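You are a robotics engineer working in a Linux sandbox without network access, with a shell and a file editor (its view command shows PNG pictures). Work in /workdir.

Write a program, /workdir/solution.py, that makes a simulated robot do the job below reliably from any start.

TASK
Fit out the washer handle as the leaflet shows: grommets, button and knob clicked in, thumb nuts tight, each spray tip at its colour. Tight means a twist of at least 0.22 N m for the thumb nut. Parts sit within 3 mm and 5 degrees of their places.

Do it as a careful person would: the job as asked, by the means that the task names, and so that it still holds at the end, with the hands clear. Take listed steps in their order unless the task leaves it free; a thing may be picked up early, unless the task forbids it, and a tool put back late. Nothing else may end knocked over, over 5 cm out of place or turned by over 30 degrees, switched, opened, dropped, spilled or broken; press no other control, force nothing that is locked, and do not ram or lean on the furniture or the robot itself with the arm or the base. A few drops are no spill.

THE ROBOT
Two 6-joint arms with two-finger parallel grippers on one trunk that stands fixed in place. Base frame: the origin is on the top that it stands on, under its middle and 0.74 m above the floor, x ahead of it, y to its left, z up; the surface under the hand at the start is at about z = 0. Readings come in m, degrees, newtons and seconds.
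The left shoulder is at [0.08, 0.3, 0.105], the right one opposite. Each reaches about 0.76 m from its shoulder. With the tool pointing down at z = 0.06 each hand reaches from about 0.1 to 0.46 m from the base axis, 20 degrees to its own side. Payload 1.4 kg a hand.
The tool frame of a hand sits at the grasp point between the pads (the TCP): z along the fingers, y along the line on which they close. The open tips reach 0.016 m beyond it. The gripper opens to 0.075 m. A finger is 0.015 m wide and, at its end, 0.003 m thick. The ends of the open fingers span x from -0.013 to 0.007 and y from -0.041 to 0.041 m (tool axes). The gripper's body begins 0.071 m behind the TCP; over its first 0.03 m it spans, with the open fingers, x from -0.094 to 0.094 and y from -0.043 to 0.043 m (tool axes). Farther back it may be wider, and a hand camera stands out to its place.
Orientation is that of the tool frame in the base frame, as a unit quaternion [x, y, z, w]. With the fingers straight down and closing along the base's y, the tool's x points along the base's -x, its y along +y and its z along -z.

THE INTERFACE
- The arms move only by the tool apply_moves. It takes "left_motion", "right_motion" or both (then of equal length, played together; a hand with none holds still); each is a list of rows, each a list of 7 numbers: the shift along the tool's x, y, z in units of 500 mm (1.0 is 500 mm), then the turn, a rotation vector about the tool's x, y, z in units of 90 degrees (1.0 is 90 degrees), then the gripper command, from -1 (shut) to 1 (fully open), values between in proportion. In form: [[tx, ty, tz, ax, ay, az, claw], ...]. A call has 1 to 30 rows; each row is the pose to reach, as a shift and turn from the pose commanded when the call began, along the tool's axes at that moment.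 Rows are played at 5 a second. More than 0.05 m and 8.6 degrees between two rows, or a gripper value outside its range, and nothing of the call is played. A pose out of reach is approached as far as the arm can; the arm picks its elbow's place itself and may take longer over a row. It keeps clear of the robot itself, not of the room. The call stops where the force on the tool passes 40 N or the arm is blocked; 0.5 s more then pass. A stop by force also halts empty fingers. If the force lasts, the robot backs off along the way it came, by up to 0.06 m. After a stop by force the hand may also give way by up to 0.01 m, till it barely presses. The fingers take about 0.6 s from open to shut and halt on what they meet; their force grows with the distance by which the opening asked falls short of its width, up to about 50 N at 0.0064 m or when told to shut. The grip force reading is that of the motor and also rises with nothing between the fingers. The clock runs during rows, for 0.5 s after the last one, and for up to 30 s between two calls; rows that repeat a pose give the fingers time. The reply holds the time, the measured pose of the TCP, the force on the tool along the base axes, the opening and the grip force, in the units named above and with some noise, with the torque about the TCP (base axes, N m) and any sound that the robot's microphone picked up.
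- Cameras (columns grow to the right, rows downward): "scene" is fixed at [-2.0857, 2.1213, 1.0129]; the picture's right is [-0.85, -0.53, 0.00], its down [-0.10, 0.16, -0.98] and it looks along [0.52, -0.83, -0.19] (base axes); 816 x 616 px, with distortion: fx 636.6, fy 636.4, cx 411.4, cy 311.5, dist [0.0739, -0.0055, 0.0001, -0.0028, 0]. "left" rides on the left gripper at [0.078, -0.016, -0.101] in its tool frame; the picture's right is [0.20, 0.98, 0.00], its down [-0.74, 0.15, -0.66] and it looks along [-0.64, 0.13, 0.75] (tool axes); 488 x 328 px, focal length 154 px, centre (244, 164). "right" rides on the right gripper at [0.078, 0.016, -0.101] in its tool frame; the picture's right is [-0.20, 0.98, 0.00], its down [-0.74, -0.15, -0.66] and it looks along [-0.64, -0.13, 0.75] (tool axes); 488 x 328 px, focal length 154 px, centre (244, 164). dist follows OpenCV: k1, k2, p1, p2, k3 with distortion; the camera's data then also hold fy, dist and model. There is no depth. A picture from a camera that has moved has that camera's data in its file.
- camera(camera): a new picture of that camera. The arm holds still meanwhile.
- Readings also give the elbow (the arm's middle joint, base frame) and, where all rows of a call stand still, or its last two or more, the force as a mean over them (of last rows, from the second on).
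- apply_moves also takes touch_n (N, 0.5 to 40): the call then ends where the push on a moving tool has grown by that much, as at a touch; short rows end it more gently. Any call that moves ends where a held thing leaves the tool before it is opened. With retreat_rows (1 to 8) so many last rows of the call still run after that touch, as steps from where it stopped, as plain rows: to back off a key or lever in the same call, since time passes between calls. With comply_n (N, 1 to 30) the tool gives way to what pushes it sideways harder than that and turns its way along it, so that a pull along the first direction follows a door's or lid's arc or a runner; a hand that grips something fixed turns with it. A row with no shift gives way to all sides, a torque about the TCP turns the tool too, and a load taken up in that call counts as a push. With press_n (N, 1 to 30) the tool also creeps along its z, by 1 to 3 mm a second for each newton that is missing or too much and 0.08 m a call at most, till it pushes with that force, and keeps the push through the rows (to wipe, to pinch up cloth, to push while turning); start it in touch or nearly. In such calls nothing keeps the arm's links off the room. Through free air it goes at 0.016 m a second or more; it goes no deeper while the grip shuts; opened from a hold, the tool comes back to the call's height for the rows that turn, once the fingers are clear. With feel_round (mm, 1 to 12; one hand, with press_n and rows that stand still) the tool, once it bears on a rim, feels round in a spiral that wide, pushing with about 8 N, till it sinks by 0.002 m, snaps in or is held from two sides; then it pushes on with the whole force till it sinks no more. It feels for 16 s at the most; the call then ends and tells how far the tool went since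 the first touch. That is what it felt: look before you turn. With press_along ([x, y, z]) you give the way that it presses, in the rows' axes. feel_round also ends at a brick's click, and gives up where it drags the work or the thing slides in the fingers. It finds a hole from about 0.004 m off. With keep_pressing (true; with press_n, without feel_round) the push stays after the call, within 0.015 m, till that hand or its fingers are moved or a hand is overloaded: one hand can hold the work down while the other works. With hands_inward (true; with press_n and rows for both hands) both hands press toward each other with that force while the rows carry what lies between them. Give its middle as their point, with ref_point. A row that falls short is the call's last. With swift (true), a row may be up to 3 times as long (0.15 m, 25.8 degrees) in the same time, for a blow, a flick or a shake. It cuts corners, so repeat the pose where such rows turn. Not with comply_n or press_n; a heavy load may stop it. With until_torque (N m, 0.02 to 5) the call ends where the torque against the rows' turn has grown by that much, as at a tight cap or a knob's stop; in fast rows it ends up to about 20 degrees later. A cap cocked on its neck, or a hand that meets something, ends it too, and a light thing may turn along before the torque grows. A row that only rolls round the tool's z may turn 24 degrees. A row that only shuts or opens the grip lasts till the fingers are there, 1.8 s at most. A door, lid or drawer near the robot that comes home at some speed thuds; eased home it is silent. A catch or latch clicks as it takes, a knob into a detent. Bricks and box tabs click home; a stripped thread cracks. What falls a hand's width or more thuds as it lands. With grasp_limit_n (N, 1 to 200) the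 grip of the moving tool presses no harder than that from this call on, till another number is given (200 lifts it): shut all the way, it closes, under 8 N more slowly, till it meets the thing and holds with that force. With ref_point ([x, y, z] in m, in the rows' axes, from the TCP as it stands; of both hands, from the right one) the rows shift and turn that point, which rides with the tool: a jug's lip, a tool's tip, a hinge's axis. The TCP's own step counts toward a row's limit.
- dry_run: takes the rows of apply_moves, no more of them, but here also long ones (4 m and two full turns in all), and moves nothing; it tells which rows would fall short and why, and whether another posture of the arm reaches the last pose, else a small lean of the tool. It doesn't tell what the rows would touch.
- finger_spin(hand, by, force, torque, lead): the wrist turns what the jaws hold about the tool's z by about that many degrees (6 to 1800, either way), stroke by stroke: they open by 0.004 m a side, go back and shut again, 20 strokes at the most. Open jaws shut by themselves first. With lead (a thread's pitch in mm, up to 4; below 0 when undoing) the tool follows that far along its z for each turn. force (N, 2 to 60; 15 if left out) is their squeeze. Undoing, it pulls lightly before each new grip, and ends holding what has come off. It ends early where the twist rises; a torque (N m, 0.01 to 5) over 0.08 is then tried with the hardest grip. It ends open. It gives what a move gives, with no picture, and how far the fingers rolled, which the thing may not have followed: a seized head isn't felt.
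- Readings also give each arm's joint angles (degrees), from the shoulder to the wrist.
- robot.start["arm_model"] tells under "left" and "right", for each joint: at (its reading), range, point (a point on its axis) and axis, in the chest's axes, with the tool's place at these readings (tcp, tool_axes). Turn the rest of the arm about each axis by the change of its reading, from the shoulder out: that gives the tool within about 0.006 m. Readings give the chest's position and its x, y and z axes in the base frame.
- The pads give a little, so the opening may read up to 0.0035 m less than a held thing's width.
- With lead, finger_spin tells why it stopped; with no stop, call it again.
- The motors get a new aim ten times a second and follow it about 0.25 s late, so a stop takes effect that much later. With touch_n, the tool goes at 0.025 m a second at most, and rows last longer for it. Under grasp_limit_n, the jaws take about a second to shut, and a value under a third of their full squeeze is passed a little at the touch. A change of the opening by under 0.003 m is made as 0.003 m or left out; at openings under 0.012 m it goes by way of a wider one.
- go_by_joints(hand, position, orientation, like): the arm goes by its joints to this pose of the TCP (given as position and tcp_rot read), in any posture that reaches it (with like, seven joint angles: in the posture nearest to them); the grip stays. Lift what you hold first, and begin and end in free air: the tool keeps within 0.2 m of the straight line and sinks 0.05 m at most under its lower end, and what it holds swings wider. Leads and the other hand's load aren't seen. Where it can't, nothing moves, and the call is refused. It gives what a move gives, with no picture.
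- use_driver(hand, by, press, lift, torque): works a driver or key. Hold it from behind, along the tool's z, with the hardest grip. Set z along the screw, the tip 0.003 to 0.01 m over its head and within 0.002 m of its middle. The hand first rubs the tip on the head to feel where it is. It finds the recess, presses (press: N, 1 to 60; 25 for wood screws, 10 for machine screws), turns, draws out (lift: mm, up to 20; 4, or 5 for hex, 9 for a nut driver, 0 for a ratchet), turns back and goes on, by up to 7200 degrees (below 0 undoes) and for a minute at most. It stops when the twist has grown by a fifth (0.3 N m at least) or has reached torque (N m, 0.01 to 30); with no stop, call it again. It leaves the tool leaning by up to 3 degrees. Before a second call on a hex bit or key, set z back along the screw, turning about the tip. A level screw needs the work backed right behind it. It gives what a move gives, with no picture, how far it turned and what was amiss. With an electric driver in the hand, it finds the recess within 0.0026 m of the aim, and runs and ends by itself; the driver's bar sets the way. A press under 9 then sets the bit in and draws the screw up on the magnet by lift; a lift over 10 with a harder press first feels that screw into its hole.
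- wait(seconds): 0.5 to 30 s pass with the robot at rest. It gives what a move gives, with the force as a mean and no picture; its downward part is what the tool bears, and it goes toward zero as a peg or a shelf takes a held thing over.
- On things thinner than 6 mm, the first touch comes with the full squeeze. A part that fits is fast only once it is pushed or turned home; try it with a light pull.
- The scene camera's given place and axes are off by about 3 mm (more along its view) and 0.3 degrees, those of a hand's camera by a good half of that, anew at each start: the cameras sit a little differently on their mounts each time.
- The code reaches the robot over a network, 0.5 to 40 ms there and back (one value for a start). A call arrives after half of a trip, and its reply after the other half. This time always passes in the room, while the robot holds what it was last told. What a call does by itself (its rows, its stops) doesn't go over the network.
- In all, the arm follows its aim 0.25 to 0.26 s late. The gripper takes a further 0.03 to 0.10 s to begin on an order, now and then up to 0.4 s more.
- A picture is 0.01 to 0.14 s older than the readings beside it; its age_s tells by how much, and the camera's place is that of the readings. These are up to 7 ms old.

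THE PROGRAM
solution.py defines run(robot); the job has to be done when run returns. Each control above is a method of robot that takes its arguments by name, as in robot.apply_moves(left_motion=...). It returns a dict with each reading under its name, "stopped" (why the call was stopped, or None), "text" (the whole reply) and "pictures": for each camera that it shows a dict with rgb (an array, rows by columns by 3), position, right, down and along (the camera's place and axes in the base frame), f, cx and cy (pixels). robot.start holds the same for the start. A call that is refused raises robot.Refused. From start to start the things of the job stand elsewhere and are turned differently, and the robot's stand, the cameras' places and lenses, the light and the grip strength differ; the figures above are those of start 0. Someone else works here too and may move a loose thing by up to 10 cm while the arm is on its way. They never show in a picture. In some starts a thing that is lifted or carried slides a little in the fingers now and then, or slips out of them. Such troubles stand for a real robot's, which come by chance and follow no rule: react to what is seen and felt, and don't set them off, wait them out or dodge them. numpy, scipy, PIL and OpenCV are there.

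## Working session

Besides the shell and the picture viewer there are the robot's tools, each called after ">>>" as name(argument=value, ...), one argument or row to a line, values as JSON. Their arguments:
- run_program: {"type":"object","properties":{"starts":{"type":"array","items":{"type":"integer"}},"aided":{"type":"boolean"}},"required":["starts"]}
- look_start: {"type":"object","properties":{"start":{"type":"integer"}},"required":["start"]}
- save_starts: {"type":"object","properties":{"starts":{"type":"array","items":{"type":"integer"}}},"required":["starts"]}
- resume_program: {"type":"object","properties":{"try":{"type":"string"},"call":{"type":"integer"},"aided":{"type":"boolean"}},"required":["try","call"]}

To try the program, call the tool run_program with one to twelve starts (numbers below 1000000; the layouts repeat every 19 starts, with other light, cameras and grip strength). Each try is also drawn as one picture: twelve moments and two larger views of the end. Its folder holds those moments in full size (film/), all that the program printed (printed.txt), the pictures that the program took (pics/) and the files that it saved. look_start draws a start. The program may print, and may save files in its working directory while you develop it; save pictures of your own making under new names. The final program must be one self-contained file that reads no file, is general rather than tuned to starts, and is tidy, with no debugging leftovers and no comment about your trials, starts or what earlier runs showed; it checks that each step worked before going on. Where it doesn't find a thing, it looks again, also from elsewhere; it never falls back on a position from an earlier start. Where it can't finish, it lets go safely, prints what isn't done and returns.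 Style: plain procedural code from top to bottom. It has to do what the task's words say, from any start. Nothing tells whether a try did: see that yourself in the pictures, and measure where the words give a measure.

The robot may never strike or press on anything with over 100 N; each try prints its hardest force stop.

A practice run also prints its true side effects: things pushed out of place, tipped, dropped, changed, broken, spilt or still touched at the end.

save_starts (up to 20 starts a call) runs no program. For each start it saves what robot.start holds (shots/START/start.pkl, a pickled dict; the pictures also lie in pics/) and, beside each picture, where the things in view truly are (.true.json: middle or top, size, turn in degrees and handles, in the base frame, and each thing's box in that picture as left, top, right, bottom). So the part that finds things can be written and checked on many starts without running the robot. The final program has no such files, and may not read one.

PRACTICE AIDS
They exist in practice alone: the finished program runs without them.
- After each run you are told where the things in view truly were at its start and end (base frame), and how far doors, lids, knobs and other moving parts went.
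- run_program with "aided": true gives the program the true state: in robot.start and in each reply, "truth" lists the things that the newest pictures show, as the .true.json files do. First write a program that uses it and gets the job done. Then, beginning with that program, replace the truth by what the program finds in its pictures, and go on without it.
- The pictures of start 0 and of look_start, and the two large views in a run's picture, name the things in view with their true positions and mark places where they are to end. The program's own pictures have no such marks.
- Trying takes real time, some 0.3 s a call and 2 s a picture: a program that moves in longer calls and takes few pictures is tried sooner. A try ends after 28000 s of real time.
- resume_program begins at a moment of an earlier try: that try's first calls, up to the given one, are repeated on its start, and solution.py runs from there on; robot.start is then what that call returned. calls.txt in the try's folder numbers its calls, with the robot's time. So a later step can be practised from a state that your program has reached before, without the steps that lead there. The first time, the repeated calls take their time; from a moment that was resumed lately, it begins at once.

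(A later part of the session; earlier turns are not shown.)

```bash
cd /workdir; cat src/p3_start.py
```

```text
# ---------------------------------------------------------------- the hand's shape and the room round it

# A finger from its tip up: height in the tool frame, its far edge and its thickness.
FINGER = np.array([(0.016, -0.006, 0.003), (0.011, -0.011, 0.0036), (0.004, -0.017, 0.0048), (-0.004, -0.022, 0.006),
                   (-0.013, -0.028, 0.0075), (-0.026, -0.042, 0.013), (-0.04, -0.06, 0.019), (-0.05, -0.098, 0.024),
                   (-0.07, -0.098, 0.024)])
FINGER_NEAR, FINGER_END = 0.0075, 0.016
FINGER_OUTLINES = [(-1, [(0.0075, 0.0129, -0.0287), (0.0075, 0.0072, -0.0138), (0.0075, 0.0036, 0.0112)]),
                   (-1, [(0.0075, 0.0030, 0.0127), (0.0075, 0.0007, 0.0131)]),
                   (-1, [(0.0031, 0, 0.0154), (-0.0103, 0, 0.0115), (-0.0163, 0, 0.0046), (-0.0246, 0, -0.0121)]),
                   (1, [(-0.0178, 0, 0.0022), (-0.0064, 0, 0.0141), (0.0009, 0, 0.0165)]),
                   (1, [(0.0075, -0.0008, 0.0126), (0.0075, 0.0018, 0.0138)]),
                   (1, [(0.0075, 0.0033, 0.0109), (0.0075, 0.0059, -0.0112), (0.0075, 0.0101, -0.0232)])]


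def finger_edges(side, width):
    edges = []
    for sign, outline in FINGER_OUTLINES:
        points = ((np.array(outline) + [-0.0002, width / 2, -0.0005]) * [1, sign * side, 1])[::-side]
        edges += [segment(a, b, 0.003 if len(outline) > 2 else 0.0007) for a, b in zip(points, points[1:])]
    return with_contrast(np.vstack(edges), (-1, -1, -1))


def free_of_hand(arm, width):
    """Which pixels of the hand's camera look past the hand."""
    camera = Record(pose=camera_mount(arm), f=job.focal, centre=(np.array(job.picture_size[::-1]) - 1) / 2)
    pieces = [list(itertools.product((-0.094, 0.008), (-0.05, 0.05), (-0.066, -0.1))),
              list(itertools.product((-0.075, -0.012), (-0.034, 0.034), (-0.1, -0.13))),
              list(itertools.product((-0.098, 0.008), (-0.025, 0.025), (-0.056, -0.07)))]
    for sign, k in itertools.product((-1, 1), range(len(FINGER) - 1)):
        pieces.append([(x, sign * (width / 2 + y), z) for z, far, thick in FINGER[k:k + 2]
                       for x in (far, FINGER_NEAR) for y in (0, thick)])
    hand = np.zeros(job.picture_size, np.uint8)
    for piece in pieces:
        cv2.fillConvexPoly(hand, cv2.convexHull(np.rint(project(camera, np.array(piece))[0]).astype(np.int32)), 1)
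    hand[:1] = hand[-1:] = hand[:, :1] = hand[:, -1:] = 1
    return cv2.dilate(hand, np.ones((5, 5), np.uint8)) == 0


@functools.lru_cache(64)
def hand_balls(side, width):
    """Balls (x, y, z, radius) that cover the hand, in the tool frame."""
    balls = []
    for sign, (z, far, thick) in itertools.product((-1, 1), FINGER):
        for x in np.linspace(far, FINGER_NEAR, 2 + int((FINGER_NEAR - far) / (0.006 + thick))):
            balls += [(x, sign * (width / 2 + y), z, 0) for y in (0, thick)]
    balls += [(x, y, -0.078, 0.016) for x in (-0.08, -0.044, -0.008) for y in (-0.03, 0, 0.03)]
    balls += [(-0.044, 0, z, 0.036) for z in (-0.11, -0.14, -0.17, -0.2)]
    return np.array(balls + [(0.088, -0.018 * side, -0.11, 0.018), (0.04, -0.01 * side, -0.115, 0.01)])


def surroundings(arm, without=None):
    """The solids that an arm has to keep clear of."""
    other = job.right if arm is job.left else job.left
    solids = [BENCH] + FIXTURE + POSTS + BACKDROP + job.unexplored
    solids += placed([drum(0.05, 0, 0.1, x=0.06, y=0.3 * arm.side), drum(0.08, 0, 0.45, x=0.06, y=0.3 * other.side),
                      drum(0.07, 0, 0.05), drum(0.04, 0, 0.9)], base_frame(arm.model))
    for part in job.parts:
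        if part.pose is not None and part is not without and part is not arm.held:
            solids += placed(part.kind.solids, part.pose)
    return solids


def gap_of(balls, radii, solids, limit=0.05):
    """The least distance, up to a limit, from each row of balls to any of the solids."""
    gaps = np.full(balls.shape[:-1], limit)
    low, high = balls - (radii + limit)[..., None], balls + (radii + limit)[..., None]
    least, most = low.reshape(-1, 3).min(0, initial=9), high.reshape(-1, 3).max(0, initial=-9)
    for solid in solids:
        middle, half = (solid.low + solid.high) / 2, (solid.high - solid.low) / 2
        if solid.pose is not None:
            middle, half = apply(solid.pose, middle), np.abs(solid.pose[:3, :3]) @ half
        a, b = middle - half, middle + half
        if (a > most).any() or (b < least).any():
            continue
        near = (low[..., 2] < b[2]) & (low[..., 1] < b[1]) & (high[..., 1] > a[1])
        near &= (low[..., 0] < b[0]) & (high[..., 0] > a[0])
        if near.any():
            gaps[near] = np.minimum(gaps[near], distance_to(solid, balls[near]) - np.broadcast_to(radii, near.shape)[near])
    return gaps.min(-1)


def spread_over(poses, points):
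    return np.einsum("nij,pj->npi", poses[:, :3, :3], points[:, :3]) + poses[:, None, :3, 3]


def room(arm, poses, width, solids, load=None, limit=0.03, tips=0.0):
    """The room that the hand, its load and the arm's links have in each of the tool poses.

    The fingers' ends may come nearer to what lies under them, by the length given as tips.
    """
    hand = hand_balls(arm.side, width)
    if load is not None:
        hand = np.vstack([hand, np.c_[load, np.zeros(len(load))]])
    q = np.nan_to_num(rough_joints(arm, poses))
    outward, base = np.c_[np.cos(q[:, 0]), np.sin(q[:, 0]), 0 * q[:, 0]], base_frame(arm.model)
    shoulder = apply(base, [0.06, 0.3 * arm.side, 0.105] + 0.02 * outward)
    elbow = shoulder + UPPER_ARM * (np.sin(q[:, 1:2]) * outward @ base[:3, :3].T + np.cos(q[:, 1:2]) * UP)
    balls, upper = spread_over(poses, hand), unit(elbow - shoulder)[:, None]
    forearm = elbow[:, None] + np.linspace(0, 0.9, 7)[:, None] * (balls[:, len(hand_balls(1, 0)) - 3] - elbow)[:, None]
    along = np.clip(np.sum((balls - shoulder[:, None]) * upper, -1), 0, UPPER_ARM)
    own = (norm(balls - shoulder[:, None] - along[..., None] * upper) - hand[:, 3]).min(1) - 0.035
    balls[..., 2] += tips * np.clip((hand[:, 2] + 0.03) / 0.03, 0, 1) * (np.arange(len(hand)) < len(hand_balls(1, 0)))
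    gaps = gap_of(np.hstack([balls, forearm]), np.r_[hand[:, 3], [0.035] * 7], solids, limit)
    return np.minimum(gaps, np.where(own > 0, limit, own))


def load_of(arm):
    return None if arm.held is None else apply(arm.grip, arm.held.kind.skin)


# ---------------------------------------------------------------- going from place to place


def raised(q, rise, draw=0.0):
    """Joint angles with the wrist higher and drawn in, the tool leaning only where it has to."""
    x, _, z = rot_y(q[1]) @ [0, 0, UPPER_ARM] + rot_y(q[1] + q[2]) @ FOREARM + [-draw, 0, rise]
    a, b = UPPER_ARM, norm(FOREARM)
    x = min(x, np.sqrt(max(max(a + b - 0.012, np.hypot(x + draw, z - rise)) ** 2 - z * z, 0.01)))
    d = min(np.hypot(x, z), a + b - 1e-4)
    q1 = np.arctan2(x, z) - np.arccos((a * a + d * d - b * b) / (2 * a * d))
    q2 = np.pi - np.arccos((a * a + b * b - d * d) / (2 * a * b)) - np.arctan2(FOREARM[0], FOREARM[2])
    return np.clip([q[0], q1, q2, q[1] + q[2] + q[3] - q1 - q2, q[4], q[5]], JOINT_LOW, JOINT_HIGH)


def poses_of(arm, path):
    return np.array([arm.fix @ true_chain(arm, q, 0.0)[2] for q in path])


def joint_line(arm, a, b):
    step = step_between(*poses_of(arm, [a, b]))
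    count = int(max(norm(step[:3]) / 0.04, np.abs(b - a).max() / (7 * DEG), norm(step[3:]) / (7 * DEG))) + 1
    return [a + (b - a) * (k + 1) / count for k in range(count)]


def lifting(q, rise):
    return [raised(q, h) for h in (0.008, 0.018, 0.032, 0.055, 0.085, 0.12) if h < rise - 0.005] + [raised(q, rise)]


def travel(arm, goal, width=None, margin=0.02):
    """Go to a pose over whatever stands in the way: straight up, across and straight down."""
    end = joints_for(arm, goal)
    if joint_room(end) < -2 * DEG:
        return False
    end, solids, best = np.clip(end, JOINT_LOW, JOINT_HIGH), surroundings(arm), (-1.0, None)
    heights = [tool_pose(arm)[2, 3], goal[2, 3]]
    widest = arm.width if width is None else max(width, arm.width)
    for draw, height in itertools.product((0, 0.08), (0.0, 0.07, 0.09, 0.11, 0.13, 0.15, 0.18, 0.22)):
        up = [arm.q] + lifting(arm.q, max(height - heights[0], 0))
        down = lifting(end, max(height - heights[1], 0))[::-1] + [end]
        middle = raised((up[-1] + down[0]) / 2, 0, draw)
        across = [up[-1]] + joint_line(arm, up[-1], middle) + joint_line(arm, middle, down[0])
        gap = room(arm, poses_of(arm, across), widest, solids, load_of(arm)).min()
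        if gap > best[0] + 0.002:
            best = gap, up[1:], across[1:] + down[1:]
        if gap >= margin:
            break
    if best[0] < min(0.004, room(arm, poses_of(arm, [arm.q, end]), widest, solids).min() - 0.002):
        return False
    aims, count = with_friction(arm, best[1] + best[2]), len(best[1])
    if width is not None and count > 1:
        return play(arm, aims[:count]) and play(arm, aims[count:] + aims[-1:], width)
    return play(arm, aims + aims[-1:], width)


def park(arm):
    """Draw an arm back over its own side, where it is in nobody's way."""
    if not arm.parked:
        arm.parked = travel(arm, base_frame(arm.model) @ frame([0.24, 0.5 * arm.side, 0.17],
                                                               tool_axes(25 * DEG * arm.side, 12 * DEG)))


def use(arm):
    park(job.right if arm is job.left else job.left)
    arm.parked = False


# ---------------------------------------------------------------- choosing where to look from


def view_poses(arm, targets, count, ranges):
    """Random reachable tool poses from which the camera has one of the targets in sight."""
    random, base = job.random, base_frame(arm.model)
    aims = targets[random.integers(len(targets), size=count)]
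    bearing = aims - apply(base, [0.06, 0.3 * arm.side, 0])
    bearing = np.arctan2(bearing[:, 1], bearing[:, 0])
    angles = np.c_[bearing, random.uniform([-25, -20, -110], [25, 40, 110], (count, 3)) * DEG]
    axes = (Rotation.from_euler("ZY", angles[:, [0, 2]] * [1, -1]) * Rotation.from_euler("XZ", angles[:, [1, 3]] * [0.6, 1]))
    poses = np.tile(np.eye(4), (count, 1, 1))
    poses[:, :3, :3] = axes.as_matrix() @ FINGERS_DOWN
    rays = unit(np.c_[random.uniform([-0.9, -0.8], [0.9, -0.1], (count, 2)), np.ones(count)])
    sights = apply(arm.mount, rays * random.uniform(*ranges, (count, 1)))
    poses[:, :3, 3] = aims - np.einsum("nij,nj->ni", poses[:, :3, :3], sights)
    return poses[joint_room(rough_joints(arm, poses)) > 4 * DEG]


def sharpness(cameras, free, targets):
    """Pixels per millimetre with which each camera sees each target; zero where it doesn't."""
    local = np.einsum("nji,ntj->nti", cameras[:, :3, :3], targets - cameras[:, None, :3, 3])
    depth = np.maximum(local[..., 2], 1e-3)
    pixels = local[..., :2] / depth[..., None] * job.focal + np.array(job.picture_size[::-1]) / 2
    roomy = Record(free=cv2.erode(free.astype(np.uint8), np.ones((25, 25), np.uint8)) > 0)
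    return in_sight(roomy, pixels, depth) * job.focal / 1000 / np.sqrt(depth * norm(local))


def best_view(arms, targets, merit, ranges=(0.15, 0.3), count=1200):
    """The arm and the tool pose whose view of the targets has the most merit."""
    best = (0.0, None, None)
    for arm in arms:
        poses = view_poses(arm, targets, count, ranges)
        cameras = poses @ arm.mount
        quality = sharpness(cameras, free_of_hand(arm, arm.width), targets)
        solids, order = surroundings(arm), np.argsort(-merit(arm, poses, quality))
        for k in range(0, len(order), 40):
            batch = order[k:k + 40]
            clear = batch[room(arm, poses[batch], OPEN_WIDTH, solids, load_of(arm)) > 0.022][:8]
            for n in clear:
                quality[n, hidden(targets, cameras[n, :3, 3], FIXTURE)] = 0
            if len(clear):
                values = merit(arm, poses[clear], quality[clear]) * (1.0 if not arm.parked else 0.85)
                if values.max() > best[0]:
                    best = values.max(), arm, poses[clear[values.argmax()]]
                break
    return best


def look_from(arm, pose):
    use(arm)
    return look(arm) if travel(arm, pose) else None


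# ---------------------------------------------------------------- getting ready


def go_unsighted(arm, position, axes):
    """Move high over the bench by the readings alone."""
    q = solve_joints(arm.side, frame(position, axes))
    if joint_room(q) > 0:
        play(arm, [raised(arm.q, max(0.15 - chain(arm.side, arm.q)[2][2, 3], 0)), q, q], 0.0)


def find_bearings(arm):
    """Find the panel with this arm's camera and calibrate the arm on it."""
    labels = np.array([[LABEL_X, y, PANEL_Z] for _, y in TIP_HOLES] + [[-0.09, y, PANEL_Z] for y in (-0.15, 0, 0.15)])
    other = job.right if arm is job.left else job.left
    for attempt in range(6):
        if other.sightings:
            arm.mean[:5] = arm.model[:5] = other.model[:5]
            _, _, pose = best_view([arm], labels, lambda a, poses, seen: np.minimum(seen, 0.7).sum(1), (0.22, 0.35))
            use(arm)
            if pose is None or not travel(arm, pose, 0.0):
                continue
        else:
            x, y, heading = [(0.28, 0.15, -15), (0.24, 0.25, -10), (0.24, 0.05, -25)][attempt % 3]
            go_unsighted(arm, [x - 0.04 * (attempt // 3), y * arm.side, 0.15], tool_axes(heading * DEG * arm.side, 3 * DEG))
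        if find_panel(arm):
            break
    else:
        return False
    set_grip(arm, OPEN_WIDTH)

    def novelty(arm, poses, seen):
        apart = norm(rough_joints(arm, poses)[:, None] - np.array([sighting[0] for sighting in arm.sightings])).min(1)
        return np.minimum(seen, 0.9).sum(1) * np.minimum(apart / (0.5 + 0.25 * len(arm.sightings)), 1)

    for _ in range(4):
        _, _, pose = best_view([arm], labels, novelty)
        view = pose is not None and look_from(arm, pose)
        if view:
            sight_fingers(view)
    recalibrate(arm)
    return True


def begin(robot):
    picture = robot.start["pictures"]["left"]
    job.robot, job.random, job.focal = robot, np.random.default_rng(0), picture["f"]
    job.picture_size, job.views, job.mapped, job.parts = picture["rgb"].shape[:2], [], [], make_parts()
    job.heard, job.unexplored = [], [box(-0.3, 0.3, -0.6, 0.6, 0, 0.095)]
    job.left, job.right = job.arms = make_arm("left", 1), make_arm("right", -1)
    take_readings(robot.start)
    for arm in job.arms:
        anchor(arm)
        go_unsighted(arm, [0.24, 0.5 * arm.side, 0.17], tool_axes(25 * DEG * arm.side, 12 * DEG))
    job.right.parked = True
    return find_bearings(job.left) and find_bearings(job.right)


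def survey(spots, need=1.3):
    """Look until every spot has been seen well enough. Gives the views."""
    lack, views = np.full(len(spots), need), []
    for _ in range(14):
        wanted = lack > 0.25
        if not wanted.any():
            break
        gain, arm, pose = best_view(job.arms, spots[wanted], lambda arm, poses, seen: np.minimum(
            np.minimum(seen, 0.8) * (seen > 0.42), lack[wanted]).sum(1), (0.2, 0.32))
        if gain < 0.012 * len(spots):
            break
        view = look_from(arm, pose)
        if view:
            if arm.width > 0.07 and len(arm.finger_sightings) < 8:
                sight_fingers(view)
            seen = sharpness(view.pose[None], view.free, spots)[0] * ~hidden(spots, view.pose[:3, 3], FIXTURE)
            lack -= np.minimum(seen, 0.8) * (seen > 0.42)
            views.append(view)
    return views


def spots_in(xs, ys):
    """A grid of places just over the bench, the board and the panel."""
    spots = np.array([(x, y, 0.0) for x in np.arange(*xs, 0.03) for y in np.arange(*ys, 0.03)])
    spots[:, 2] = floor_under(spots) + 0.01
    return spots[gap_of(spots[:, None], np.zeros(1), BACKDROP) > 0]


def floor_under(points):
    """The height of the bench or the fixture under each point."""
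    height = np.zeros(points.shape[:-1])
    for solid in FIXTURE:
        over = np.all((points[..., :2] > solid.low[:2]) & (points[..., :2] < solid.high[:2]), -1)
        height = np.where(over, np.maximum(height, solid.high[2]), height)
    return height
```

```bash
cd /workdir; cat src/p4_parts.py src/p5_find.py
```

```text
# ---------------------------------------------------------------- the parts' shapes

PAINTS = TIP_COLOURS + ["orange", "lime", "black", "grey", "brass", "steel", "hole", "other"]
RED, YELLOW, GREEN, WHITE, BLUE, ORANGE, LIME, BLACK, GREY, BRASS, STEEL, HOLE, OTHER = range(len(PAINTS))


def faced(edges, left, right, paints, sharp):
    """Edges with the normals and paints of the faces to their left and right, and whether they show as creases."""
    columns = [np.broadcast_to(column, (len(edges), np.shape(column)[-1])) for column in (left, right, paints, [sharp])]
    return np.hstack([edges] + columns)


def lathe(profile, lobes=0.0, sides=36):
    """The edges of a turned body. The profile runs from bottom to top as (radius, height, paint above) in mm."""
    angles = np.arange(sides) * 2 * np.pi / sides
    rings = []
    for radius, height, _ in profile:
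        radius = radius - lobes * (radius > 12) * (1 - np.cos(6 * angles)) / 2
        rings.append(np.c_[radius * np.cos(angles), radius * np.sin(angles), height + 0 * angles] / 1000)
    normals = [unit(cross(np.roll(a + b, -1, 0) - a - b, np.roll(b - a, -1, 0) + b - a) * 1e6)
               for a, b in zip(rings, rings[1:])]
    edges = []
    for k, (a, b) in enumerate(zip(rings, rings[1:])):
        paint = profile[k][2]
        for share in segment([0, 0, 0], [1, 0, 0], 0.0022 / norm(b - a)[0])[:, 0]:
            if abs(b - a)[0, 2] > 0.0012:
                edges.append(faced(np.c_[a + share * (b - a), unit(b - a)], np.roll(normals[k], 1, 0), normals[k],
                                   [paint, paint], 0))
        if k:
            chord = np.roll(a, -1, 0) - a
            ring = faced(np.c_[a + chord / 2, unit(chord)], normals[k], normals[k - 1], [paint, profile[k - 1][2]],
                         paint != profile[k - 1][2])
            edges.append(ring[::max(1, int(0.0022 / norm(chord).mean()))])
    return np.vstack(edges)


def block_edges(blocks):
    """The edges of a body made of boxes, without those where two boxes join flush."""
    edges = []
    for n, block in enumerate(blocks):
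        for k, i, j in itertools.product(range(3), (-1, 1), (-1, 1)):
            along, left, right = np.eye(3)[k], i * np.eye(3)[(k + 1) % 3], j * np.eye(3)[(k + 2) % 3]
            along, half = along * i * j, (block.high - block.low) / 2
            middle = block.low + half + (left + right) * half
            row = segment(middle - along * (half - 0.001), middle + along * (half - 0.001), 0.0035)
            outside = [row[:, :3] + 0.0005 * (a - b) for a, b in ((left, right), (right, left))]
            free = np.all([distance_to(other, points) > 0 for other in blocks for points in outside], 0)
            edges.append(faced(row[free], left, right, [block.paint] * 2, n < 2))
    return np.vstack(edges)


def make_kind(name, solids, edges, skin, turns):
    """A kind of part. Turns tells how often it repeats round its axis; zero for a round one."""
    volumes = [np.prod(solid.high - solid.low) for solid in solids]
    centre = np.average([(solid.low + solid.high) / 2 for solid in solids], 0, volumes)
    faces, rests = ConvexHull(skin).equations, [UP]
    for face in faces:
        foot = centre - (face[:3] @ centre + face[3]) * face[:3]
        up = -face[:3] if turns == 1 else np.array([norm(face[:2]), 0, -face[2]])
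        if (faces[:, :3] @ foot + faces[:, 3]).max() < 1e-6 and max(rest @ up for rest in rests) < np.cos(9 * DEG):
            rests.append(up)
    low, high = skin.min(0), skin.max(0)
    middle = (low + high) / 2 * ([1, 1, 1] if turns == 1 else UP)
    return Record(name=name, solids=solids, edges=edges, skin=skin, turns=turns, rests=rests, centre=centre,
                  middle=middle, height=high[2], radius=norm(skin - middle).max(), paint=solids[np.argmax(volumes)].paint)


def turned_kind(name, profile, lobes=0.0):
    steps = [(a, b) for a, b in zip(profile, profile[1:]) if b[1] - a[1] > 0.9]
    solids = [drum((a[0] + b[0] - lobes * (a[0] > 12)) / 2000, a[1] / 1000, b[1] / 1000, a[2]) for a, b in steps]
    skin = np.vstack([circle(0, 0, z / 1000, r / 1000, r * 5.2e-4)[:, :3] for r, z, paint in profile
                      if r > 2.9 and paint != HOLE])
    return make_kind(name, solids, lathe(profile, lobes), skin, 6 if lobes else 0)


def bracket_kind(name, paint, blocks):
    """A plate with two holes, the one for the stud at its origin, and blocks (in mm) on its far end."""
    blocks = [box(*np.array(block) / 1000, paint) for block in [(-18, 64, -16, 16, 0, 7.8)] + blocks]
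    edges = [block_edges(blocks)]
    for x in (0, PIN_X - STUD_X):
        edges.append(faced(circle(x, 0, blocks[0].high[2], 0.0035, 0.0018), UP, UP, [HOLE, paint], 1))
        edges.append(faced(circle(x, 0, 0, 0.0035, 0.0018), -UP, -UP, [paint, HOLE], 1))
    corners = [corner for block in blocks for corner in itertools.product(*zip(block.low, block.high))]
    return make_kind(name, blocks, np.vstack(edges), np.vstack([corners, edges[0][::5, :3]]), 1)


TIPS = [turned_kind(TIP_COLOURS[paint] + " spray tip", [
    (0, 0, BRASS), (4.6, 0, BRASS), (5.5, 1.5, BRASS), (5.5, 16, paint), (10.2, 16, paint), (10.3, 29, paint),
    (8.8, 34, paint), (2.8, 34, STEEL), (0, 34, STEEL)]) for paint in range(5)]
CLEANER = turned_kind("tip cleaner", [(0, 0, STEEL), (3, 0, STEEL), (3, 17.7, ORANGE), (7.4, 17.7, ORANGE),
                                      (7.4, 38, ORANGE), (5, 42, ORANGE), (0, 42, ORANGE)])
GROMMET = turned_kind("grommet", [(0, 0, HOLE), (6, 0, BLACK), (9.3, 0, BLACK), (9.4, 7.8, BLACK), (13.5, 7.8, BLACK),
                                  (13.5, 15, BLACK), (6, 15, HOLE), (0, 15, HOLE)])
NUT = turned_kind("thumb nut", [(0, 0, HOLE), (3, 0, BLACK), (9.9, 0, BLACK), (9.9, 6, BLACK), (15.8, 6, BLACK),
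                                (17, 7.5, BLACK), (17, 15.4, BLACK), (14.3, 18, BLACK), (0, 18, BLACK)], 2.7)
BUTTON = turned_kind("stop button", [(0, 0, BLACK), (9.8, 0, BLACK), (9.8, 10, BLACK), (13.4, 10, BLACK), (13.4, 18, BLACK),
                                     (10.8, 18, RED), (10.8, 21.5, RED), (5, 23.3, RED), (0, 23.3, RED)])
KNOB = turned_kind("soap knob", [(0, 0, HOLE), (3.3, 0, BLUE), (15, 0, BLUE), (14.9, 16, BLUE), (12.9, 18, BLUE),
                                 (0, 18, BLUE)])
HOOK = bracket_kind("hose hook", LIME, [(54.3, 64, -15.8, 15.8, 7.8, 55), (64, 84, -15.8, 15.8, 48, 55)])
HOLDER = bracket_kind("gun holder", GREY, [(52.2, 64, -21.5, 21.5, 7.8, 19), (53, 63, -21.3, -13.5, 19, 51.3),
                                           (53, 63, 13.5, 21.3, 19, 51.3)])


def outline(view, kind, pose, covers=()):
    """A part's edges as a camera would see them, with the paints to their left and right."""
    eye = apply(inverse(pose), view.pose[:3, 3])
    rays = unit(eye - kind.edges[:, :3])
    facing = np.sum(kind.edges[:, 6:12].reshape(-1, 2, 3) * rays[:, None], -1)
    front = facing > 0
    keep = (front[:, 0] != front[:, 1]) | ((facing > 0.22).all(1) & (kind.edges[:, 14] > 0))
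    edges, front, rays = kind.edges[keep], front[keep], rays[keep]
    beside = edges[:, :3] + unit(cross(rays, edges[:, 3:6])) * np.where(front[:, :1], -0.0007, 0.0007)
    nearest, behind = np.full(len(edges), np.inf), np.full(len(edges), OTHER)
    for solid in kind.solids:
        enter, leave = ray_spans(solid, beside, -rays, 0.0003)
        first = (leave > enter) & (enter < nearest)
        nearest, behind = np.where(first, enter, nearest), np.where(first, solid.paint, behind)
    paints = np.where(front, edges[:, 12:14], behind[:, None]).astype(int)
    points = apply(pose, edges[:, :3])
    keep = (nearest > -0.004) & ((paints[:, 0] != paints[:, 1]) | (edges[:, 14] > 0))
    keep &= norm(cross(rays, edges[:, 3:6])) > 0.3
    keep[keep] = ~hidden(points[keep], view.pose[:3, 3], covers, 0.0006)
    return edges[keep, :6], paints[keep]
# ---------------------------------------------------------------- telling paints apart

# For each coloured paint: its hue and that hue's leeway in degrees, and the least saturation.
HUES = {RED: (27, 13, 0.55), YELLOW: (77, 14, 0.75), GREEN: (164, 17, 0.5), BLUE: (-106, 22, 0.35),
        ORANGE: (50, 10, 0.82), LIME: (122, 20, 0.5), BRASS: (82, 35, 0.25)}
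# How much it tells against an edge that the same paint lies on its other side too.
DISTINCT = np.array([0.9, 0.9, 0.9, 0.0, 0.9, 0.7, 0.9, 0.5, 0.0, 0.5, 0.0, 0.0, 0.0], np.float32)
MAT_SPOTS = np.array([(x, y, BOARD_Z) for x in np.arange(-0.13, 0.17, 0.02) for y in np.arange(-0.42, 0.42, 0.02)
                      if abs(y) > 0.22])


def ramp(x, low, high):
    return np.clip((x - low) / (high - low), 0, 1)


def balance_colours(views):
    """Learn each camera's white from the grey mat."""
    for arm in job.arms:
        greys = []
        for view in [view for view in views if view.arm is arm]:
            pixels, depth = project(view, MAT_SPOTS)
            seen = in_sight(view, pixels, depth) & ~hidden(MAT_SPOTS, view.pose[:3, 3], FIXTURE)
            if seen.sum() > 30:
                greys.append(np.median(sample(view.image, pixels[seen][None])[0], 0))
        arm.white = np.median(greys, 0) if greys else np.full(3, 145.0)


def paint_maps(view):
    """The picture in balanced colours, and one map for each paint of how like it each pixel is."""
    if view.maps is None:
        colours = (view.image / view.arm.white).astype(np.float32)
        r, g, b = cv2.split(colours + np.float32(0.03))
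        light = (r + g + b) / 3
        saturation, hue = cv2.cartToPolar((r - g) / light, ((r + g) / 2 - b) / light)
        maps = np.ones((len(PAINTS), *light.shape), np.float32)
        for paint, (middle, leeway, least) in HUES.items():
            maps[paint] = ramp(np.abs(wrap(hue - middle * DEG)), 1.3 * leeway * DEG, 0.7 * leeway * DEG)
            maps[paint] *= ramp(saturation, 0.7 * least, 1.15 * least) * ramp(light, 0.08, 0.16)
        neutral = ramp(saturation, 0.22, 0.11)
        maps[BLACK] = ramp(light, 0.68, 0.42) * ramp(saturation * light, 0.125, 0.065)
        maps[HOLE] = ramp(light, 0.8, 0.35)
        maps[WHITE], maps[GREY] = neutral * ramp(light, 0.4, 0.7), neutral * ramp(light, 0.2, 0.4)
        maps[STEEL] = ramp(saturation, 0.9, 0.5)
        view.maps = colours, (maps * 255).astype(np.uint8).reshape(-1, light.shape[1])
        job.mapped.append(view)
        if len(job.mapped) > 30:
            job.mapped.pop(0).maps = None
    return view.maps


def edge_merit(view, left, right, paints):
    """From 0 to 1, how much the pixels either side of edges (rows) look like the edges' paints."""
    colours, maps = paint_maps(view)
    inside, outside = sample(colours, left), sample(colours, right)
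    level = (inside + outside) @ np.full(3, 1 / 6, np.float32) + 0.15
    darker = (outside - inside) @ np.full(3, 0.577, np.float32)
    contrast = np.where(paints[:, :1] == HOLE, darker, np.where(paints[:, 1:] == HOLE, -darker, norm(inside - outside)))
    merit = ramp(contrast / level, 0.04, 0.22)
    for here, there, paint, beside in ((left, right, *paints.T), (right, left, *paints.T[::-1])):
        offset = np.c_[0 * paint, paint * len(colours)][:, None].astype(np.float32)
        merit = merit * sample(maps, here + offset) / 255
        merit = merit * (1 - (DISTINCT[paint] * (beside == OTHER))[:, None] * sample(maps, there + offset) / 255)
    return merit


# ---------------------------------------------------------------- fitting a part's pose


def drawn(view, edges, pose):
    """The pixels, normals and depths of a part's edges."""
    pixels, depth = project(view, apply(pose, edges[:, :3]))
    along = unit(project(view, apply(pose, edges[:, :3] + 1e-4 * edges[:, 3:6]))[0] - pixels)
    return pixels, along[:, ::-1] * [1, -1], depth


def trace(view, kind, pose, covers, reach):
    """Search across a part's edges, as far as the reach in metres."""
    edges, paints = outline(view, kind, pose, covers)
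    pixels, normals, depth = drawn(view, edges, pose)
    keep = in_sight(view, pixels, depth)
    if keep.sum() < 6:
        return None
    edges, paints, pixels, normals = edges[keep], paints[keep], pixels[keep], normals[keep]
    scale = view.f / np.median(depth[keep])
    reach = np.ceil(np.clip(reach * scale, 1.5, 9))
    offsets = np.arange(-reach - 1, reach + 1.01, 0.5)
    grid = pixels[:, None] + offsets[:, None] * normals[:, None]
    profile = sample(view.image, grid, cv2.INTER_CUBIC)
    slope, grid, offsets = norm(profile[:, 2:] - profile[:, :-2]), grid[:, 2:-2], offsets[2:-2]
    apart = np.clip(0.0014 * scale, 1.1, 2.0) * normals[:, None]
    merit = edge_merit(view, grid + apart, grid - apart, paints)
    left, mid, right = slope[:, :-2], slope[:, 1:-1], slope[:, 2:]
    score = (mid >= left) & (mid >= right)
    score = score * np.sqrt(mid) * merit * np.exp(-(offsets / reach) ** 2 * 0.8)
    best = (np.arange(len(edges)), score.argmax(1))
    offset = offsets[best[1]] + 0.25 * (left - right)[best] / np.minimum((left - 2 * mid + right)[best], -1e-6)
    return Record(points=edges[:, :3], pixels=pixels + normals * offset[:, None], normals=normals, reach=reach,
                  scale=scale, merit=merit[best] * (score[best] > 0), paints=paints,
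                  worth=np.where(paints[:, 0] == paints[:, 1], 0.4, 1.0) * np.where((paints == HOLE).any(1), 1.5, 1.0))


def fit_part(views, kind, pose, spread, covers=FIXTURE, reaches=(0.004, 0.0025, 0.0015, 0.001)):
    """Fit a pose, known within the spread, to pictures. Gives it with its share of matching edges."""
    middle, count = frame(kind.middle), 6 + 3 * len(views)
    start = pose = pose @ middle
    loose = [(0.0006 if view.fitted else 0.0015) if len(views) > 1 else 1e-5 for view in views]
    prior, slips = np.diag(np.r_[spread, np.repeat(loose, 3)] ** -2.0), np.zeros((len(views), 3))
    for reach in reaches:
        traces = [trace(view, kind, shifted(pose, slip) @ inverse(middle), covers, reach) for view, slip in zip(views, slips)]
        for _ in range(2):
            H, g, hits, total = prior.copy(), prior @ np.r_[step_between(pose, start), -slips.ravel()], 0.0, 0.0
            for k, (view, found) in enumerate(zip(views, traces)):
                if found:
                    points = apply(pose, found.points - kind.middle)
                    miss, gradient = edge_misses(view, points + slips[k], found.pixels, found.normals)
                    J = np.zeros((len(miss), count))
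                    J[:, :3] = J[:, 6 + 3 * k:9 + 3 * k] = gradient
                    J[:, 3:6] = cross(points - pose[:3, 3], gradient)
                    weights = found.merit * found.worth / (1 + (miss / (0.33 * found.reach)) ** 2) / (0.4 * found.reach) ** 2
                    H, g = H + J.T @ (J * weights[:, None]), g + J.T @ (weights * miss)
                    close = np.exp(-(miss / (0.45 + 0.0005 * found.scale)) ** 2)
                    hits += np.sum(found.worth * ramp(found.merit, 0, 0.5) * close) * found.scale / 1000
                    total += found.worth.sum() * found.scale / 1000
            step = np.linalg.solve(H, g)
            pose, slips = nudged(pose, step[:6]), slips + step[6:].reshape(-1, 3)
    return Record(kind=kind, pose=pose @ inverse(middle), share=hits / (total + 3), rank=hits / (total + 3), seen=total,
                  doubt=np.linalg.inv(H)[:6, :6])


# ---------------------------------------------------------------- searching for parts

STANDING = np.r_[0.005, 0.005, 0.0008, 0.7 * DEG, 0.7 * DEG, 20 * DEG]
LYING = np.r_[0.005, 0.005, 0.003, 15 * DEG, 15 * DEG, 20 * DEG]


def middle_of(part):
    return apply(part.pose, part.kind.middle)


def tilt_of(pose):
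    return np.arccos(np.clip(pose[2, 2], -1, 1))


def drop_height(points):
    """How far sets of points have to rise, or to sink, to rest on the bench or the fixture."""
    return (floor_under(points) - points[..., 2]).max(-1)


def postures(kind, upright):
    """Turns of a part in which it may lie about."""
    leaning = [] if kind.turns == 1 else [np.array([np.sin(a), 0, np.cos(a)]) for a in np.array([25, 48, 135]) * DEG]
    for up in [UP] if upright else kind.rests[1:] + leaning:
        count = 24 if kind.turns == 1 else 12 if abs(up[2]) < 0.99 else 36 // kind.turns // 3 * 6 if kind.turns else 1
        for k in range(count if kind.turns != 6 or abs(up[2]) < 0.99 else 2):
            yield rot_z(2 * np.pi * k / count) @ aligning(up, UP)


def scan(views, kind, place, span, upright):
    """Try a part's outline in many poses round a place. Gives the best for each turn of it, best first."""
    pitch = 0.004 if kind.turns == 1 else 0.0025
    steps = np.arange(-np.ceil(span / pitch), np.ceil(span / pitch) + 1) * pitch
    shifts = np.array([(x, y, 0) for x in steps for y in steps if np.hypot(x, y) <= span + pitch / 2])
    rack = norm(place[:2] - np.array(RACK_HOLES)).min() < span + 0.005 and kind in TIPS and upright
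    results = []
    for axes in postures(kind, upright):
        pose = frame([*place[:2], 0], axes) @ frame(-kind.middle)
        if kind.turns == 1:
            shifts[:, 2] = floor_under(place + shifts) - apply(pose, kind.skin)[:, 2].min()
        else:
            shifts[:, 2] = drop_height(apply(pose, kind.skin[::2]) + shifts[:, None] * [1, 1, 0])
        if rack:
            shifts[norm((place + shifts)[:, None, :2] - np.array(RACK_HOLES)).min(1) < 0.004, 2] -= 0.016
        typical, sums, counts = np.median(shifts[:, 2]) * UP, np.zeros(len(shifts)), np.full(len(shifts), 6.0)
        for view in views:
            edges, paints = outline(view, kind, shifted(pose, typical))
            edges, paints = edges[::1 + len(edges) // 60], paints[::1 + len(edges) // 60]
            normals = drawn(view, edges, shifted(pose, typical))[1]
            pixels, depth = project(view, apply(pose, edges[:, :3])[:, None] + shifts)
            seen = in_sight(view, pixels, depth)
            apart = normals[:, None] * np.maximum(0.7 * pitch * view.f / np.maximum(depth[..., None], 0.03), 1.2)
            sums += np.sum(edge_merit(view, pixels + apart, pixels - apart, paints) * seen, 0)
            counts += seen.sum(0)
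        best = np.argmax(sums / counts)
        results.append((sums[best] / counts[best], shifted(pose, shifts[best])))
    return sorted(results, key=lambda result: -result[0])


def views_of(place, radius, views, count=3):
    """The pictures that show a place best, and from different sides."""
    points, ranked = place + radius * np.vstack([np.eye(3), -np.eye(3)[:2], [0, 0, 0]]) * [1, 1, 0.5], []
    for view in views:
        pixels, depth = project(view, points)
        seen = (in_sight(view, pixels, depth) & ~hidden(points, view.pose[:3, 3], FIXTURE)).mean()
        if seen > 0.45:
            ranked.append([seen ** 2 / np.sqrt(depth[-1] * norm(place - view.pose[:3, 3])), view])
    chosen = []
    while ranked and len(chosen) < count:
        chosen.append(ranked.pop(int(np.argmax([value for value, _ in ranked])))[1])
        for entry in ranked:
            entry[0] *= min(1, 0.5 + norm(unit(entry[1].pose[:3, 3] - place) - unit(chosen[-1].pose[:3, 3] - place)))
    return chosen


def identify(views, kinds, place, span, covers, enough=0.72):
    """The kind and pose that explain best what lies near a place."""
    fits = []
    for upright, kind in itertools.product((True, False), kinds):
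        near = views_of(place, kind.radius, views)
        if not near or not upright and any(fit.share > enough for fit in fits):
            continue
        guesses = scan(near, kind, place, span + 0.015 * (kind.turns == 1), upright)[:2 if upright else 5]
        for pose in [pose for rough, pose in guesses if rough > 0.13]:
            flat = abs(pose[2, 2]) > 0.999
            fits.append(fit_part(near, kind, pose, STANDING if flat else LYING, covers))
            fits[-1].rank += 0.05 * flat + 0.02 * upright
            if flat and 0.2 < fits[-1].share < 0.85:
                fits.append(fit_part(near, kind, fits[-1].pose, LYING * [1, 1, 2, 1, 1, 1], covers,
                                     (0.006, 0.005, 0.004, 0.0025, 0.0015, 0.001)))
    best = max(fits, key=lambda fit: fit.rank, default=None)
    if best and best.kind is KNOB:
        best.pose = knob_way_up(views_of(place, KNOB.radius, views), best.pose, covers)
    return best


def knob_way_up(views, pose, covers):
    """Only its hole tells the knob's ends apart."""
    poses, holes = [pose, pose @ frame(2 * KNOB.middle, rot_x(np.pi))], [[], []]
    for view, k in itertools.product(views, (0, 1)):
        found = trace(view, KNOB, poses[k], covers, 0.0015)
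        holes[k] += list(found.merit[(found.paints == HOLE).any(1)]) if found else []
    seen = [np.sum(np.array(merits) - 0.45) for merits in holes]
    return poses[int(seen[1] > seen[0])]


def oddness(view):
    """Where grey and white pixels differ from their like nearby, as they don't on the bare mat."""
    colours, maps = paint_maps(view)
    grey = cv2.erode(np.split(maps, len(PAINTS))[GREY], np.ones((3, 3), np.uint8)).astype(np.float32) / 255
    light = np.log(cv2.GaussianBlur(colours.mean(2), (0, 0), 0.7) + 0.1)
    weight, first, second = [cv2.GaussianBlur(grey * light ** k, (0, 0), 3) for k in range(3)]
    return ramp(np.sqrt(np.maximum(second * weight - first ** 2, 0)) / (weight + 0.15), 0.02, 0.08)


def places_of(paint, views, spots, known):
    """Where the pictures agree that something of a paint lies, likeliest first."""
    votes, weights = np.zeros(len(spots)), np.full(len(spots), 0.25)
    for view in views:
        eye, (pixels, depth) = view.pose[:3, 3], project(view, spots)
        seen = np.flatnonzero(in_sight(view, pixels, depth) & (norm(spots - eye) < 0.45))
        seen = seen[~hidden(spots[seen], eye, FIXTURE + known, -0.001)]
        if len(seen):
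            like = cv2.GaussianBlur(np.split(paint_maps(view)[1], len(PAINTS))[paint], (0, 0), 2.0)
            like = sample(like, pixels[seen][:, None])[:, 0] / 255
            if paint in (WHITE, GREY):
                behind = eye + (spots[seen] - eye) * ((eye[2] - BOARD_Z) / (eye[2] - spots[seen, 2]))[:, None]
                on_mat = distance_to(BOARD, behind) < 0.004
                like = np.where(on_mat, sample(oddness(view), pixels[seen][:, None])[:, 0], like)
            weight = np.minimum(0.2 / norm(spots[seen] - eye), 1.5) ** 2
            votes[seen] += weight * like
            weights[seen] += weight
    votes, places = votes / weights, []
    while votes.max() > 0.3 and len(places) < 16:
        near = norm(spots[:, :2] - spots[votes.argmax(), :2]) < 0.014
        places.append(np.average(spots[near], 0, votes[near] ** 4))
        votes[norm(spots[:, :2] - places[-1][:2]) < 0.02] = 0
    return places


def solids_of(parts):
    return [solid for part in parts for solid in placed(part.kind.solids, part.pose)]


def overlaps(fit, others):
    return gap_of(apply(fit.pose, fit.kind.centre)[None], np.zeros(1), solids_of(others)) < 0.003 or any(
        norm(middle_of(fit) - middle_of(other)) < 0.012 for other in others)


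def find_parts(views, region, wanted):
    """Search pictures for the wanted parts within a region (x from, x to, y from, y to)."""
    spots = np.array([(x, y, z) for x in np.arange(*region[:2], 0.006) for y in np.arange(*region[2:], 0.006)
                      for z in (0.009, 0.024)])
    spots[:, 2] += floor_under(spots)
    spots = spots[gap_of(spots[:, None], np.zeros(1), BACKDROP) > 0]
    for paint in (LIME, RED, BLUE, YELLOW, GREEN, ORANGE, BLACK, GREY, WHITE):
        kinds = [part.kind for part in wanted if part.pose is None
                 and (part.kind.paint == paint or part.kind is BUTTON and paint == RED)]
        known = [part for part in job.parts if part.pose is not None]
        covers, fits = solids_of(known), []
        for place in places_of(paint, views, spots, covers) if kinds else []:
            sure = [fit for fit in fits if fit.share > 0.66]
            if len(sure) >= len(kinds):
                break
            if gap_of(place[None], np.zeros(1), solids_of(sure)) > 0.01:
                fit = identify(views, list({kind.name: kind for kind in kinds}.values()), place, 0.009, FIXTURE + covers)
                fits += [fit] if fit and fit.share > 0.4 and not overlaps(fit, known + sure) else []
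        for fit in sorted(fits, key=lambda fit: -fit.rank):
            part = next((part for part in wanted if part.kind is fit.kind and part.pose is None), None)
            if part and not overlaps(fit, known):
                part.pose, part.share = fit.pose, fit.share
                known.append(part)
```

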